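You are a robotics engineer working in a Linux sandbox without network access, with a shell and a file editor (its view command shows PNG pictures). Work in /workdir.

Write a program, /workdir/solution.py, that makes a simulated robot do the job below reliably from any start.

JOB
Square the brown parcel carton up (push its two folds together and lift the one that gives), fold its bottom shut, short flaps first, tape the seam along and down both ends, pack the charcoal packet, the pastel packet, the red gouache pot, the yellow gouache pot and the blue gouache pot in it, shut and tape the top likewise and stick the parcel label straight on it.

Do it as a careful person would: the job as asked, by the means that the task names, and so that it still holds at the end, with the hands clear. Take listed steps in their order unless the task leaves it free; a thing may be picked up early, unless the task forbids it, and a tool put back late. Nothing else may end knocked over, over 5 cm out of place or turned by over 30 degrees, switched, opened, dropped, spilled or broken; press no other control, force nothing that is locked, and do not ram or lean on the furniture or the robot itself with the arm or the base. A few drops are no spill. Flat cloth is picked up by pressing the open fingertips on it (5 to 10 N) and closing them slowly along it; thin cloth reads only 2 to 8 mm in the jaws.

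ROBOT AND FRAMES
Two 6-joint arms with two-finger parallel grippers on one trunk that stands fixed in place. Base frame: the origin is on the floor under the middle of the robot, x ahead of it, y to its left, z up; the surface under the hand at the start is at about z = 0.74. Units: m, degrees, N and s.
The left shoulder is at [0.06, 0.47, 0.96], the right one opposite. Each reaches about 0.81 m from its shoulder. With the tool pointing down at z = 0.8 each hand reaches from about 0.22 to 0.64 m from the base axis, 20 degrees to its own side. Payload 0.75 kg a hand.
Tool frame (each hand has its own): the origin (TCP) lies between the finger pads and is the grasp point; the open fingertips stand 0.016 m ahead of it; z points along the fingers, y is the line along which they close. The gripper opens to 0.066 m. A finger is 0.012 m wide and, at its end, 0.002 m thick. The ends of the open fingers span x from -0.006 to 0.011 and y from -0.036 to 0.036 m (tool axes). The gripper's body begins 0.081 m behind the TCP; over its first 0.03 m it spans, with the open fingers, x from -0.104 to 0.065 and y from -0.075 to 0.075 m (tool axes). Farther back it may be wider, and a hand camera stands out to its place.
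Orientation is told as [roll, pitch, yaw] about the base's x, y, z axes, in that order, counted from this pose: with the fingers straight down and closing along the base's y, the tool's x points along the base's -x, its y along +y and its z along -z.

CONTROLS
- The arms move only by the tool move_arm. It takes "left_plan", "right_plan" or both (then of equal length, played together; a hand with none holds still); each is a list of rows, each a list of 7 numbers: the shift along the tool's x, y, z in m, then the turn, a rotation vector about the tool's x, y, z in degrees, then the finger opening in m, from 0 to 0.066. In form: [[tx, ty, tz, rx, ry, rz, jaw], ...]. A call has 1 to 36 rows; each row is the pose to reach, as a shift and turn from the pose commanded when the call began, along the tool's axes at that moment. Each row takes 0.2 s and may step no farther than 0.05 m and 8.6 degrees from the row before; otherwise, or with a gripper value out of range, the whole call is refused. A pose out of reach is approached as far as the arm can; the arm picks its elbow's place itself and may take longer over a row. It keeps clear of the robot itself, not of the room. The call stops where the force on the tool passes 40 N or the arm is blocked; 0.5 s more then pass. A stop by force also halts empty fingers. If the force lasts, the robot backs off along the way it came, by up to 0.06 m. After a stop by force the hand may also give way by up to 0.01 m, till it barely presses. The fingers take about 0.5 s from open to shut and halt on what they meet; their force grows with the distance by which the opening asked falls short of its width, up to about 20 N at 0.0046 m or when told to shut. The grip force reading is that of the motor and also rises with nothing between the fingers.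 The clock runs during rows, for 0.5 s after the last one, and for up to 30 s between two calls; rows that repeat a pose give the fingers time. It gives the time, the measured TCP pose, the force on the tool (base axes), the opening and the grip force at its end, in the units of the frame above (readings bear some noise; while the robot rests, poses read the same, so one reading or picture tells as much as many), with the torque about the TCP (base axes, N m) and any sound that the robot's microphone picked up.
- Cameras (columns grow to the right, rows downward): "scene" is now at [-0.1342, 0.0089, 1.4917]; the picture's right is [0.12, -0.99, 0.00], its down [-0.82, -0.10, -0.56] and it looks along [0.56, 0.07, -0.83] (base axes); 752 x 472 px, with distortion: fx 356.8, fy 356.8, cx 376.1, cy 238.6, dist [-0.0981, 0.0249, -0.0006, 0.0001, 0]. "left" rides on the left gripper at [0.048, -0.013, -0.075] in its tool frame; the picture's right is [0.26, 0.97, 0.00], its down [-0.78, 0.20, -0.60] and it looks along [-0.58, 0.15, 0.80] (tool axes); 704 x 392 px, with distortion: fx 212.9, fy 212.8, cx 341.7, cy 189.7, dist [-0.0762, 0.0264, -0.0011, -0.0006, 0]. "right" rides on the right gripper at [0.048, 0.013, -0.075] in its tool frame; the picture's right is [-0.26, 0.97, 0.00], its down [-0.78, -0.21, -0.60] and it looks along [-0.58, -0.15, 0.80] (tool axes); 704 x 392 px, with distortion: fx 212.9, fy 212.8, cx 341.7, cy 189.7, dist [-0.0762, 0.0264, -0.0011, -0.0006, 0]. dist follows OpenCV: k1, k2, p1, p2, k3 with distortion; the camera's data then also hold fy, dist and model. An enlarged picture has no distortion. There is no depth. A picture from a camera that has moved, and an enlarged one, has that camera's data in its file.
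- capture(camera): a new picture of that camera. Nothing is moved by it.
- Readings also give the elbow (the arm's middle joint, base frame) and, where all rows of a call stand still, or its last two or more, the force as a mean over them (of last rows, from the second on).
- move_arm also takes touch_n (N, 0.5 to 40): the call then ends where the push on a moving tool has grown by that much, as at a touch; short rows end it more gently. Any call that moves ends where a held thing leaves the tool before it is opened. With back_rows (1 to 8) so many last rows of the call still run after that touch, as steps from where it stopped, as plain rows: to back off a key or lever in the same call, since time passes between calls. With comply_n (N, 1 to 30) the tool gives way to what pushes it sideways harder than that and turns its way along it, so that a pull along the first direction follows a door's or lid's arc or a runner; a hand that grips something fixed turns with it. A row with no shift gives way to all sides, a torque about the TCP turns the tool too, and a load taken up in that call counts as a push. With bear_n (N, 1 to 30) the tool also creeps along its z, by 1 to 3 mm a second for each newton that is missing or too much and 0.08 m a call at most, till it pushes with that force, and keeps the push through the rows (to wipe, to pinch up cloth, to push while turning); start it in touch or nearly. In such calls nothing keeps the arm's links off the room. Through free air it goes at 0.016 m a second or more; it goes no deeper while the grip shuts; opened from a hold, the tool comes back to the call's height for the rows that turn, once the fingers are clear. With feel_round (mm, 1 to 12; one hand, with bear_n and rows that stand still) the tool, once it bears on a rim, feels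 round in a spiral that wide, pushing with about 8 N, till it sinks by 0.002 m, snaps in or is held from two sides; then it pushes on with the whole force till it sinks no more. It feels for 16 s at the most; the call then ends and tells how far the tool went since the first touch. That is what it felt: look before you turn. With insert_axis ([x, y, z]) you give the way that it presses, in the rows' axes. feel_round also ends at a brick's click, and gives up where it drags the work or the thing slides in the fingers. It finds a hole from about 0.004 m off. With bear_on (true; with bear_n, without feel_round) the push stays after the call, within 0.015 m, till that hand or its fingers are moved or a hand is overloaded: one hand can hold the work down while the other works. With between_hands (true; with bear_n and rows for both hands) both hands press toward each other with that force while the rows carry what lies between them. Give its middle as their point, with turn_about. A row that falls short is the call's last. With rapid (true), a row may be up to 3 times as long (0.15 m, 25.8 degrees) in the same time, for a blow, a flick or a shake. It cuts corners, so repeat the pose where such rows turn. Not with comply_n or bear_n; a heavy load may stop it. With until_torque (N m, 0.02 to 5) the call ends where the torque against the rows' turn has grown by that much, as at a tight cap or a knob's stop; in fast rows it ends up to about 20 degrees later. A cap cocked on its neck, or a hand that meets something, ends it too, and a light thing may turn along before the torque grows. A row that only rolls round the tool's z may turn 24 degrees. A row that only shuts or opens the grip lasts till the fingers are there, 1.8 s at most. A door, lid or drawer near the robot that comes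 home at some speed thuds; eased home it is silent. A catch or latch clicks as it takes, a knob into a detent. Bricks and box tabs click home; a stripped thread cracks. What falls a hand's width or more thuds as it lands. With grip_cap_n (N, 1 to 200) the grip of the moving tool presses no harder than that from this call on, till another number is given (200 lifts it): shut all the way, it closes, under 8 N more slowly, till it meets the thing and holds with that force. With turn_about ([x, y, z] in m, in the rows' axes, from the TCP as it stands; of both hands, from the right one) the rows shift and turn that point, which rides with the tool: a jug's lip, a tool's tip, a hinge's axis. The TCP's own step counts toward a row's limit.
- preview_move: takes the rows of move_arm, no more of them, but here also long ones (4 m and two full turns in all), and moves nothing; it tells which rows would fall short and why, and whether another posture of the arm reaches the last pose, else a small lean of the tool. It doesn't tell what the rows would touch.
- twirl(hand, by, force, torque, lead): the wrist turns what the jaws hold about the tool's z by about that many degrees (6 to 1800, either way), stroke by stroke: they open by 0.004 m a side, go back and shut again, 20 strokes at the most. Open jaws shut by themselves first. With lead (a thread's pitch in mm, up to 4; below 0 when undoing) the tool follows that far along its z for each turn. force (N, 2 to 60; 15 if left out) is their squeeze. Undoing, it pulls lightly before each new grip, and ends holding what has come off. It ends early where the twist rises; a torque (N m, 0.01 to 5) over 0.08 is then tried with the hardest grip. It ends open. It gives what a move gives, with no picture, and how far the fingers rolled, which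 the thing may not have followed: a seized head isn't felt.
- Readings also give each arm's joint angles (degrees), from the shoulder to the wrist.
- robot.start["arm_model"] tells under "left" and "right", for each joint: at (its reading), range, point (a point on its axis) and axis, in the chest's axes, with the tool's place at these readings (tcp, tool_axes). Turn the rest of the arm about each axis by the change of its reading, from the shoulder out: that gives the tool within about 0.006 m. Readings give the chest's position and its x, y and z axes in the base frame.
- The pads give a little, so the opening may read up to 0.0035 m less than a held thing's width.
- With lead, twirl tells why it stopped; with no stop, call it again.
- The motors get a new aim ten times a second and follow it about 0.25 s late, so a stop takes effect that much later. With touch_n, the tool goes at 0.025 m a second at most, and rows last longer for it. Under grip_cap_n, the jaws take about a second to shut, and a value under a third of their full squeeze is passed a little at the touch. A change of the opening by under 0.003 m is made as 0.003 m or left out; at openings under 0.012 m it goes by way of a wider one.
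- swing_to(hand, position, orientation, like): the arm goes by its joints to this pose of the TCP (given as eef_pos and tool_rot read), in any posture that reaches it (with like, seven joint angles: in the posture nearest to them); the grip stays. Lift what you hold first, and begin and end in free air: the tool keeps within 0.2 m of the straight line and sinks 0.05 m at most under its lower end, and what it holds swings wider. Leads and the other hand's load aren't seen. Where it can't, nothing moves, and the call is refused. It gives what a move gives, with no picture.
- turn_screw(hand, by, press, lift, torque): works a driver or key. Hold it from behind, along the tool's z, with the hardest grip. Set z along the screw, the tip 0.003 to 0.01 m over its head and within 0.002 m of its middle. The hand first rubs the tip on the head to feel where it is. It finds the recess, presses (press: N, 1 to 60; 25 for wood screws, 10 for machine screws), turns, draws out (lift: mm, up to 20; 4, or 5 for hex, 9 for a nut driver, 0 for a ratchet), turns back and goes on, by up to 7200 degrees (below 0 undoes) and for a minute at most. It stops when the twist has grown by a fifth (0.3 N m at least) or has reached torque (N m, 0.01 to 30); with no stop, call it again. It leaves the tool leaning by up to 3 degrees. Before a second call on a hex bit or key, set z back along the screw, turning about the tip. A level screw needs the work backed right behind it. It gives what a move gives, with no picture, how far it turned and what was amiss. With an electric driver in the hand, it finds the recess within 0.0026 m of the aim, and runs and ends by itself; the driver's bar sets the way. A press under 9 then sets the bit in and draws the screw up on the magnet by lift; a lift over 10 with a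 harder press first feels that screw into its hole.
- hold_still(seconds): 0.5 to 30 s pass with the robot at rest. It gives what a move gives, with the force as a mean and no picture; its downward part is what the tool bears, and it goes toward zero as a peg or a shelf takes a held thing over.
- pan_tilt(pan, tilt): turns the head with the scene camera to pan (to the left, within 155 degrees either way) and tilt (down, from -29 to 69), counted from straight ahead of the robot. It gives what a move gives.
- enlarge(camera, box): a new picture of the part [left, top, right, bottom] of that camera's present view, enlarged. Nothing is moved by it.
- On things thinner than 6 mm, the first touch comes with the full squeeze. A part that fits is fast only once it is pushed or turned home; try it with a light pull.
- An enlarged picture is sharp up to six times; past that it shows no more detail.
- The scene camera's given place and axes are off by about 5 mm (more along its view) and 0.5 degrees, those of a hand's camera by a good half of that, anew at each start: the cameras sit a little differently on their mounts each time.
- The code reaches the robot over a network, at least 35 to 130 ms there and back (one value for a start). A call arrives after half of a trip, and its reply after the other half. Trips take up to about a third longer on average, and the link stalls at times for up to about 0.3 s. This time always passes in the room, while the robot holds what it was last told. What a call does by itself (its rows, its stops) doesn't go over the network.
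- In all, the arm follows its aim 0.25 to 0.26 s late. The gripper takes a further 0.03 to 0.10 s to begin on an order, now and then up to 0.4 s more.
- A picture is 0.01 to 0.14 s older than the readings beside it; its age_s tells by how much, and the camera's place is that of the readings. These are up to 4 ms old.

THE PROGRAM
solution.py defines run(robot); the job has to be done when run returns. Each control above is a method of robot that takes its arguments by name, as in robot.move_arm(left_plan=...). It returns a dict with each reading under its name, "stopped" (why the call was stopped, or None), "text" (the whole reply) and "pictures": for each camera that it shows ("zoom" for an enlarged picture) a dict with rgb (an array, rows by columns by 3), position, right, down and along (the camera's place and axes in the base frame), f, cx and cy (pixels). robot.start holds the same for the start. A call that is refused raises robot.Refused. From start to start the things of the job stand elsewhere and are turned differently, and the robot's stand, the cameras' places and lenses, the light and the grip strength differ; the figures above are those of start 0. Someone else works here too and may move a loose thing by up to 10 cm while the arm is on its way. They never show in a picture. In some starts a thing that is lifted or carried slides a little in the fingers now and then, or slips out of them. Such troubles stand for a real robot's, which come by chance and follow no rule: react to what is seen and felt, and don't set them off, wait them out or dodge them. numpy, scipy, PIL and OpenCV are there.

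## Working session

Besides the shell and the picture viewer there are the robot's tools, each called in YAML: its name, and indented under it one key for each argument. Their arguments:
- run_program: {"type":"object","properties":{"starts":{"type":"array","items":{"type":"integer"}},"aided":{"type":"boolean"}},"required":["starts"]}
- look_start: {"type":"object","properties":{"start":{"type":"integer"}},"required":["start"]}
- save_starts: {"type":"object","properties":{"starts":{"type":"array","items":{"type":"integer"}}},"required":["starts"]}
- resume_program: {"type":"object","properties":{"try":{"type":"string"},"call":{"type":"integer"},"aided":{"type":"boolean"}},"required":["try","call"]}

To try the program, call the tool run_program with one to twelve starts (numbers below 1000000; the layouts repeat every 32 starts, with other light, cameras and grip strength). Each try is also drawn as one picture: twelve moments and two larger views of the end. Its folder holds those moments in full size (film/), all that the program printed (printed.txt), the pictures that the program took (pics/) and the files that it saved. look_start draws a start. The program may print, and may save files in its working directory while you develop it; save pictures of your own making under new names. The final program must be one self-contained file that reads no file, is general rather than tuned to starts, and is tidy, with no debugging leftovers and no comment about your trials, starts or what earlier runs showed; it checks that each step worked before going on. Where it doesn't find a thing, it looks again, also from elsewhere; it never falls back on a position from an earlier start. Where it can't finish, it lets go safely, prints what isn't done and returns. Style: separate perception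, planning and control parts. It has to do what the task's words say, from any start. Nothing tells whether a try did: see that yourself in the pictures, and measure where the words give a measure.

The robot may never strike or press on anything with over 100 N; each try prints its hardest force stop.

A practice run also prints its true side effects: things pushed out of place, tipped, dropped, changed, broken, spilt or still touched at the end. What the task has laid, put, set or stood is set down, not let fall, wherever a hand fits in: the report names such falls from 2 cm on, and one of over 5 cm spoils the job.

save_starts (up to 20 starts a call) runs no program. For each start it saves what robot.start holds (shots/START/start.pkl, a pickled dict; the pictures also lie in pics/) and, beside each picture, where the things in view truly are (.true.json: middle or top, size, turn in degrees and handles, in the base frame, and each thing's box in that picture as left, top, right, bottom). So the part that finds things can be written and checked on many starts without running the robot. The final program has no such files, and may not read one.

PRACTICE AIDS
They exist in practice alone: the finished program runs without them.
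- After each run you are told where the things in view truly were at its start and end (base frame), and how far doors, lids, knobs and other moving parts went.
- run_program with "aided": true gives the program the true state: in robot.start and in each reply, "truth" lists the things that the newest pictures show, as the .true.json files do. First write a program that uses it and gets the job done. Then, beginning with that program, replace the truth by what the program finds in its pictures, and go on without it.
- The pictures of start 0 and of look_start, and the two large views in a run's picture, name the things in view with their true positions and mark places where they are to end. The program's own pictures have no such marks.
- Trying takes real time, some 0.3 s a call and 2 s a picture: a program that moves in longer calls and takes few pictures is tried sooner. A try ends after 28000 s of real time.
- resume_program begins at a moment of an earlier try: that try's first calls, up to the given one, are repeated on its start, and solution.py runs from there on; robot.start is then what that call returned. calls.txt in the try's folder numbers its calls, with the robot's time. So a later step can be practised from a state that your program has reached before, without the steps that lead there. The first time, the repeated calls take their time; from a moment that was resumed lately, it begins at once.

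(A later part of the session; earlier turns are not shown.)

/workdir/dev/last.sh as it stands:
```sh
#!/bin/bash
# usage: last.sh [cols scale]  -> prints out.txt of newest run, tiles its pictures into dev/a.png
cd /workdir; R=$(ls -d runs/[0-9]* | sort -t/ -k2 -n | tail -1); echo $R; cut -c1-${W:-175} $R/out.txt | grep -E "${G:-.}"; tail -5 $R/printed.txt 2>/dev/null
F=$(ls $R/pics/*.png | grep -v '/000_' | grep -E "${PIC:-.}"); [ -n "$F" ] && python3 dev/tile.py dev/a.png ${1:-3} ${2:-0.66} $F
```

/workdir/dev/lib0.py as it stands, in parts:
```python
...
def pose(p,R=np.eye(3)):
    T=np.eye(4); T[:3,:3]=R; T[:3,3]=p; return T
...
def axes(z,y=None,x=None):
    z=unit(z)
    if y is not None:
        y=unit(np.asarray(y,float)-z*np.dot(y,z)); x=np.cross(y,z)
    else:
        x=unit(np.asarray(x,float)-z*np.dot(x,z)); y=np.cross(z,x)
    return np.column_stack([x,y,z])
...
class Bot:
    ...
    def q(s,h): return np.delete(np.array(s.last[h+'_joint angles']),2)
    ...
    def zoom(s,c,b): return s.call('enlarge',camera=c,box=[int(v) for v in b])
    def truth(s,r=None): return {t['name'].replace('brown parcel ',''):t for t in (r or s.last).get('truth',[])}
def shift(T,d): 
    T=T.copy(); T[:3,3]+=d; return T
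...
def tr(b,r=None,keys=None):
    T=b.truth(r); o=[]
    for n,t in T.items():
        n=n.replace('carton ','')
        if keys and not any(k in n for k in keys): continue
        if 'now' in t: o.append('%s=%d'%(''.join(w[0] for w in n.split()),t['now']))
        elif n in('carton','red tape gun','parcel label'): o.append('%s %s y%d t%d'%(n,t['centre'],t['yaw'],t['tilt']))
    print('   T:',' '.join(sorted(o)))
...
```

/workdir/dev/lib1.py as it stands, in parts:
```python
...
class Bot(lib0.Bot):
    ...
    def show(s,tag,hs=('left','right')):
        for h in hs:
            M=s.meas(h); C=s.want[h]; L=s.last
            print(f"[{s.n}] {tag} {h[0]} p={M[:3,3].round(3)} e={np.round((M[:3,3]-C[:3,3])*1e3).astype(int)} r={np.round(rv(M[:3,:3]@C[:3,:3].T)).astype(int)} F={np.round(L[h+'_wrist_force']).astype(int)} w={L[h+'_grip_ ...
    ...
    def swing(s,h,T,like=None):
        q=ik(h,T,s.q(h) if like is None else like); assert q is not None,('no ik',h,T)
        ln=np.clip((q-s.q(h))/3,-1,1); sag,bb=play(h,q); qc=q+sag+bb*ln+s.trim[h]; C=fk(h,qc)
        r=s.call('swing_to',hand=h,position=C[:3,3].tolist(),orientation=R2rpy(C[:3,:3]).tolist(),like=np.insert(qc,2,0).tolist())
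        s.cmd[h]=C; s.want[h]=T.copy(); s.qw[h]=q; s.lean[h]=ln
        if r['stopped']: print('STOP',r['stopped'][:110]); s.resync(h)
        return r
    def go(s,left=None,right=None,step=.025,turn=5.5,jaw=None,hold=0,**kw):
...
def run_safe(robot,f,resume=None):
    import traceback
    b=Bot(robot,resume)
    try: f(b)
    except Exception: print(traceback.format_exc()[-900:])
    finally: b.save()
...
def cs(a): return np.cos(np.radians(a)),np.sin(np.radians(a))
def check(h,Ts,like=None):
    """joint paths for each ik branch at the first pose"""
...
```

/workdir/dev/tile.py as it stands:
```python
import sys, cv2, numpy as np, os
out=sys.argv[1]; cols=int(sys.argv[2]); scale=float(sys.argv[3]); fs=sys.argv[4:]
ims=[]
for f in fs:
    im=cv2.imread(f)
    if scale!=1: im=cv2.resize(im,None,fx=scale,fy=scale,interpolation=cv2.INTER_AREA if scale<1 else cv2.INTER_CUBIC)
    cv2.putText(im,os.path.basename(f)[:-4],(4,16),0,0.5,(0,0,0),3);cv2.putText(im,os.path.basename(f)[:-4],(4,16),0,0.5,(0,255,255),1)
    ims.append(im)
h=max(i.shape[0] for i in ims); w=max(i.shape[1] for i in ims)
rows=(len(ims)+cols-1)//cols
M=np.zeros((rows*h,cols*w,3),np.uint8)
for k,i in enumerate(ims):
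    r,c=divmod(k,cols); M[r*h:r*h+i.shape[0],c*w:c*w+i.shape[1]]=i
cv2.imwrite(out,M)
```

View /workdir/dev/a.png

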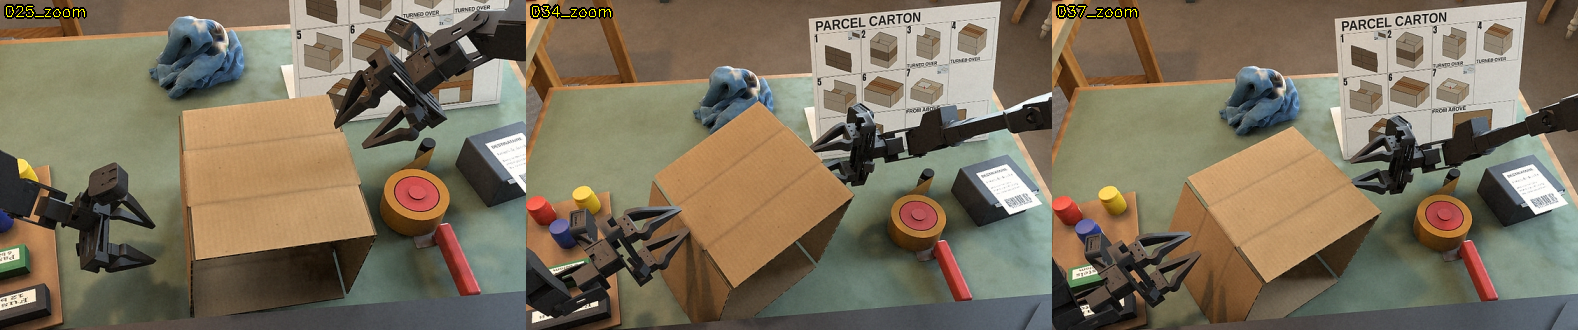

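```bash
cd /workdir
cat >> dev/lib1.py <<'E'
def start(b,h,Ts,pre=None):
    """swing to the first pose in the wrist branch that suits the whole path"""
    c=check(h,Ts); assert c and c[0][0]<25,(h,[(x[0],x[1]) for x in c])
    good=[x for x in c if x[0]<max(12,c[0][0]+3)]; q=min(good,key=lambda x:abs(x[1]-b.q(h)).sum())[1]
    return b.swing(h,Ts[0],like=q)
def mv(b,W,**k): return b.go(left=[w[0] for w in W],right=[w[1] for w in W],**k)
def start2(b,W):
    start(b,'left',[w[0] for w in W]); start(b,'right',[w[1] for w in W])
K=['wall','carton']
E
cat > solution.py <<'E'
import sys; sys.path.insert(0,'/workdir/dev')
from lib1 import *
def main(b):
    T=b.truth(); t=T['carton']; u=np.array([*cs(t['yaw']),0]); th=T['carton left wall']['now']; a=np.cross(Z,u)
    w=cs(th)[0]*u+cs(th)[1]*Z; c=np.array(t['centre'])+.002*Z+.085*w
    def grab(P,u,a,w,e,back=0):
        z=cs(e)[0]*a-cs(e)[1]*w; R=axes(z,y=np.cross(w,a))
        return [pose(P+s*.122*u-back*z,R) for s in(-1,1)]
    P=c-.108*a; G=np.array([.37,.03,.74+.245]); u2=np.array([*cs(-75),0]); a2=np.cross(Z,u2)
    W0=[grab(P+.06*Z,u,a,w,50,.09),grab(P,u,a,w,50,.07),grab(P,u,a,w,50)]
    W1=[grab(P+.08*Z+.02*a,u,a,Z,50),grab(P+.16*Z+.06*a,u,a,Z,50),grab(G+.035*Z,u2,a2,Z,50),grab(G+.035*Z,u2,a2,Z,72)]
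    W2=[grab(G-.001*Z,u2,a2,Z,72)]
    b.go(left=shift(b.want['left'],.17*Z),right=shift(b.want['right'],.05*Z))
    start2(b,W0+W1+W2); mv(b,W0[1:],jaw=dict(left=.05,right=.05)); b.show('at'); b.zoom('scene',[230,100,510,340])
    b.go(jaw=dict(left=0,right=0),hold=6,grip_cap_n=6); b.show('pinch'); tr(b,keys=K)
    mv(b,W1[:3],step=.02,hold=2); b.show('up'); tr(b,keys=K); b.zoom('scene',[230,60,510,320])
    mv(b,W1[3:],hold=2); tr(b,keys=K)
    mv(b,W2,step=.012); b.show('down'); tr(b,keys=K)
    b.go(jaw=dict(left=.04,right=.04),hold=3); mv(b,[grab(G,u2,a2,Z,72,.06)]); b.zoom('scene',[230,60,510,320]); tr(b)
    for n,t in b.truth().items():
        if 'carton' in n: print(n,{k:t[k] for k in t if k in('centre','pivot','yaw','size')})
def run(robot): run_safe(robot,main,(21,18))
E
```

```text
(no output)
```

resume_program:
  try: "021_start3"
  call: 18
  aided: true

```text
start 3: the program ran to its end; ended at 82 s after 13 calls; force stops 0; side effects: none; picture: runs/022_start3/film.png
truly, at the start (base frame, m): brown parcel carton middle [0.348, 0.133, 0.742], turned -85.0 degrees; charcoal packet middle [0.249, 0.374, 0.76], turned 102.0 degrees; brown parcel carton inside top [0.303, 0.129, 0.828], turned -85.0 degrees; pastel packet middle [0.332, 0.392, 0.759], turned 102.0 degrees; red gouache pot middle [0.484, 0.471, 0.774], turned 102.0 degrees; yellow gouache pot middle [0.503, 0.383, 0.774], turned 102.0 degrees; blue gouache pot middle [0.42, 0.411, 0.774], turned 102.0 degrees; parcel label middle [0.424, -0.48, 0.815], turned -74.0 degrees; label feeder middle [0.449, -0.473, 0.777], turned -74.0 degrees; red tape gun middle [0.353, -0.305, 0.769], turned 6.0 degrees; parcel goods board middle [0.371, 0.4, 0.744], turned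 102.0 degrees; brown parcel carton left top flap middle [0.434, 0.176, 0.749], turned to 0.0 degrees (shut 90.0, open 0.0); carton leaflet middle [0.718, -0.321, 0.873], turned -86.0 degrees; small canvas middle [0.63, 0.72, 0.869], turned -3.0 degrees; brown parcel carton left wall middle [0.345, 0.168, 0.749], turned to 2.0 degrees (shut 90.0, open 0.0); brown parcel carton front top flap middle [0.441, 0.141, 0.742], turned to 0.0 degrees (shut 90.0, open 0.0)
truly, at the end (base frame, m): brown parcel carton middle [0.495, 0.052, 0.742], turned -75.0 degrees; charcoal packet middle [0.249, 0.374, 0.76], turned 102.0 degrees; pastel packet middle [0.332, 0.392, 0.759], turned 102.0 degrees; red gouache pot middle [0.484, 0.471, 0.774], turned 102.0 degrees; yellow gouache pot middle [0.503, 0.383, 0.774], turned 102.0 degrees; blue gouache pot middle [0.42, 0.411, 0.774], turned 102.0 degrees; parcel label middle [0.424, -0.48, 0.815], turned -74.0 degrees; brown parcel carton back bottom flap middle [0.404, 0.028, 0.916], turned to -0.7 degrees (shut 90.0, open 0.0); brown parcel carton right bottom flap middle [0.44, -0.089, 0.829], turned to 0.2 degrees (shut 90.0, open 0.0); brown parcel carton left bottom flap middle [0.376, 0.146, 0.829], turned to 0.3 degrees (shut 90.0, open 0.0); brown parcel carton back wall middle [0.495, 0.052, 0.915], turned to 90.0 degrees (shut 90.0, open 0.0); brown parcel carton right wall middle [0.527, -0.065, 0.829], turned to 90.0 degrees (shut 90.0, open 0.0); brown parcel carton left wall middle [0.463, 0.17, 0.829], turned to 90.0 degrees (shut 90.0, open 0.0); brown parcel carton back top flap middle [0.585, 0.077, 0.915], turned to 0.3 degrees (shut 90.0, open 0.0); brown parcel carton left top flap middle [0.55, 0.193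, 0.829], turned to -0.0 degrees (shut 90.0, open 0.0); brown parcel carton right top flap middle [0.613, -0.042, 0.829], turned to 0.1 degrees (shut 90.0, open 0.0)
truly, parts that move: brown parcel carton left top flap turns from 90 (shut) to 0 (open) degrees: 0 at the start, 0 to 0 on the way, -0 at the end; brown parcel carton left wall turns from 90 (shut) to 0 (open) degrees: 2 at the start, 2 to 135 on the way, 90 at the end; brown parcel carton front top flap turns from 90 (shut) to 0 (open) degrees: 0 at the start, 0 to 0.6 on the way, 0.6 at the end; brown parcel carton back wall turns from 90 (shut) to 0 (open) degrees: 84.2 at the start, 45 to 98.2 on the way, 90 at the end; brown parcel carton left bottom flap turns from 90 (shut) to 0 (open) degrees: 0 at the start, 0 to 0.7 on the way, 0.3 at the end; brown parcel carton right wall turns from 90 (shut) to 0 (open) degrees: 95.8 at the start, 81.8 to 135 on the way, 90 at the end; brown parcel carton back top flap turns from 90 (shut) to 0 (open) degrees: -0 at the start, -0 to 0.3 on the way, 0.3 at the end; brown parcel carton back bottom flap turns from 90 (shut) to 0 (open) degrees: 0 at the start, -0.7 to 0.6 on the way, -0.7 at the end
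```

```bash
cd /workdir; W=150 dev/last.sh 3 0.7 | head -50
```

```text
runs/022_start3
[22] at l p=[0.247 0.078 0.83 ] e=[ 1 -2  2] r=[0 0 0] F=[ 0 -4  3] w=50.0 g=0 q=[ 82  31 102 132 -61 -67] 
[22] at r p=[ 0.262 -0.164  0.827] e=[-1 -1 -1] r=[0 0 0] F=[-4 -7  4] w=50.0 g=0 q=[ 75  14 134 -76  36 140] 
[24] pinch l p=[0.249 0.081 0.827] e=[ 2  1 -1] r=[0 0 0] F=[0 3 5] w=3.2 g=8 q=[ 82  31 103 132 -61 -67] 
[24] pinch r p=[ 0.264 -0.162  0.826] e=[ 1  1 -2] r=[1 0 0] F=[-1 -3  4] w=3.2 g=8 q=[ 74  15 134 -78  36 141] 
   T: bw=97 carton [0.367, -0.029, 0.742] y-84 t1 lw=82 rw=82
[25] up l p=[0.336 0.148 1.017] e=[-2  0 -3] r=[0 0 0] F=[  5 -11   0] w=3.2 g=8 q=[ 67   7  98 139 -73 -86] 
[25] up r p=[ 0.401 -0.088  1.02 ] e=[0 0 0] r=[0 0 0] F=[-5 -8 -2] w=3.2 g=7 q=[ 58  12  92 -34  51  59] 
   T: bw=88 carton [0.473, 0.05, 0.928] y-74 t3 lw=91 rw=91
   T: bw=89 carton [0.43, 0.041, 0.894] y-75 t26 lw=90 rw=90
[28] down l p=[0.338 0.148 0.984] e=[0 0 0] r=[0 0 0] F=[ 2 -3  4] w=3.2 g=7 q=[  57   10   94  162  -71 -103] 
[28] down r p=[ 0.402 -0.088  0.985] e=[1 0 1] r=[0 0 0] F=[1 2 5] w=3.2 g=7 q=[ 52  22  76 -12  68  40] 
   T: bw=89 carton [0.43, 0.04, 0.858] y-75 t26 lw=90 rw=90
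   T: bbf=0 btf=0 bw=90 carton [0.495, 0.052, 0.742] y-75 t0 lbf=0 ltf=0 lw=90 parcel label [0.424, -0.48, 0.815] y-74 t0 rbf=0 rtf=0 rw=90
carton {'centre': [0.495, 0.052, 0.742], 'size': [0.24, 0.101, 0.004], 'yaw': -75.0}
carton back bottom flap {'centre': [0.404, 0.028, 0.916], 'pivot': [0.446, 0.039, 0.915]}
carton right bottom flap {'centre': [0.44, -0.089, 0.829], 'pivot': [0.482, -0.078, 0.829]}
carton left bottom flap {'centre': [0.376, 0.146, 0.829], 'pivot': [0.418, 0.158, 0.829]}
carton back wall {'centre': [0.495, 0.052, 0.915], 'pivot': [0.526, -0.064, 0.913]}
carton left wall {'centre': [0.463, 0.17, 0.829], 'pivot': [0.463, 0.168, 0.914]}
carton right wall {'centre': [0.527, -0.065, 0.829], 'pivot': [0.526, -0.064, 0.743]}
carton back top flap {'centre': [0.585, 0.077, 0.915], 'pivot': [0.544, 0.066, 0.915]}
carton left top flap {'centre': [0.55, 0.193, 0.829], 'pivot': [0.508, 0.182, 0.829]}
carton right top flap {'centre': [0.613, -0.042, 0.829], 'pivot': [0.572, -0.053, 0.829]}
```

View /workdir/dev/a.png

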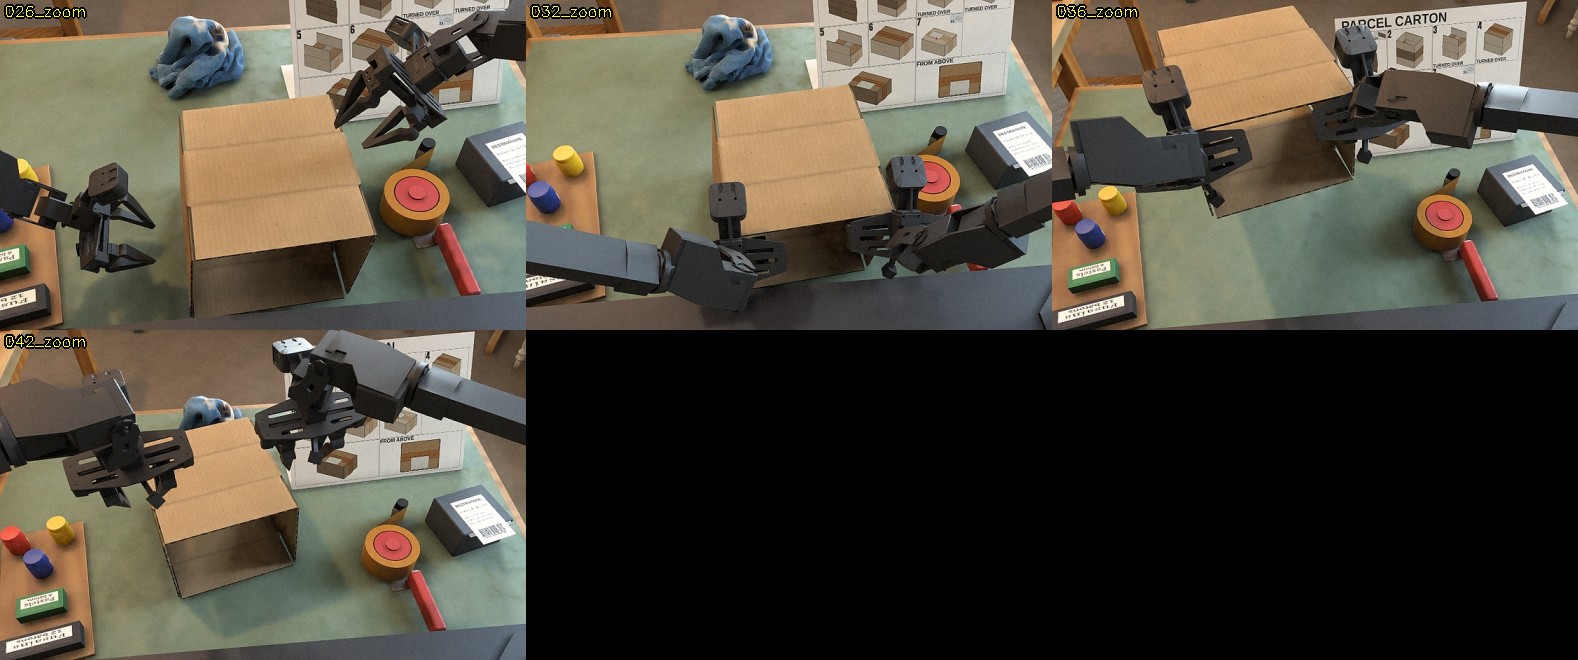

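```bash
cd /workdir; ls; ls dev runs; cat solution.py
```

```text
dev
pics
runs
shots
solution.py
start0
dev:
__pycache__
a.png
b.png
c.png
deck.png
fit1.py
fit2.py
last.sh
lib0.py
lib1.py
m0.png
m12.png
m4.png
m8.png
mont.py
ortho.py
tile.py

runs:
002_start1
003_start3
004_start3
005_start3
006_start3
007_start1
007_start3
007_start4
008_start3
009_start3
010_start3
011_start3
012_start3
013_start3
014_start3
015_start3
016_start3
017_start3
018_start3
019_start3
020_start3
021_start3
022_start3
import sys; sys.path.insert(0,'/workdir/dev')
from lib1 import *
def main(b):
    T=b.truth(); t=T['carton']; u=np.array([*cs(t['yaw']),0]); th=T['carton left wall']['now']; a=np.cross(Z,u)
    w=cs(th)[0]*u+cs(th)[1]*Z; c=np.array(t['centre'])+.002*Z+.085*w
    def grab(P,u,a,w,e,back=0):
        z=cs(e)[0]*a-cs(e)[1]*w; R=axes(z,y=np.cross(w,a))
        return [pose(P+s*.122*u-back*z,R) for s in(-1,1)]
    P=c-.108*a; G=np.array([.37,.03,.74+.245]); u2=np.array([*cs(-75),0]); a2=np.cross(Z,u2)
    W0=[grab(P+.06*Z,u,a,w,50,.09),grab(P,u,a,w,50,.07),grab(P,u,a,w,50)]
    W1=[grab(P+.08*Z+.02*a,u,a,Z,50),grab(P+.16*Z+.06*a,u,a,Z,50),grab(G+.035*Z,u2,a2,Z,50),grab(G+.035*Z,u2,a2,Z,72)]
    W2=[grab(G-.001*Z,u2,a2,Z,72)]
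    b.go(left=shift(b.want['left'],.17*Z),right=shift(b.want['right'],.05*Z))
    start2(b,W0+W1+W2); mv(b,W0[1:],jaw=dict(left=.05,right=.05)); b.show('at'); b.zoom('scene',[230,100,510,340])
    b.go(jaw=dict(left=0,right=0),hold=6,grip_cap_n=6); b.show('pinch'); tr(b,keys=K)
    mv(b,W1[:3],step=.02,hold=2); b.show('up'); tr(b,keys=K); b.zoom('scene',[230,60,510,320])
    mv(b,W1[3:],hold=2); tr(b,keys=K)
    mv(b,W2,step=.012); b.show('down'); tr(b,keys=K)
    b.go(jaw=dict(left=.04,right=.04),hold=3); mv(b,[grab(G,u2,a2,Z,72,.06)]); b.zoom('scene',[230,60,510,320]); tr(b)
    for n,t in b.truth().items():
        if 'carton' in n: print(n,{k:t[k] for k in t if k in('centre','pivot','yaw','size')})
def run(robot): run_safe(robot,main,(21,18))
```

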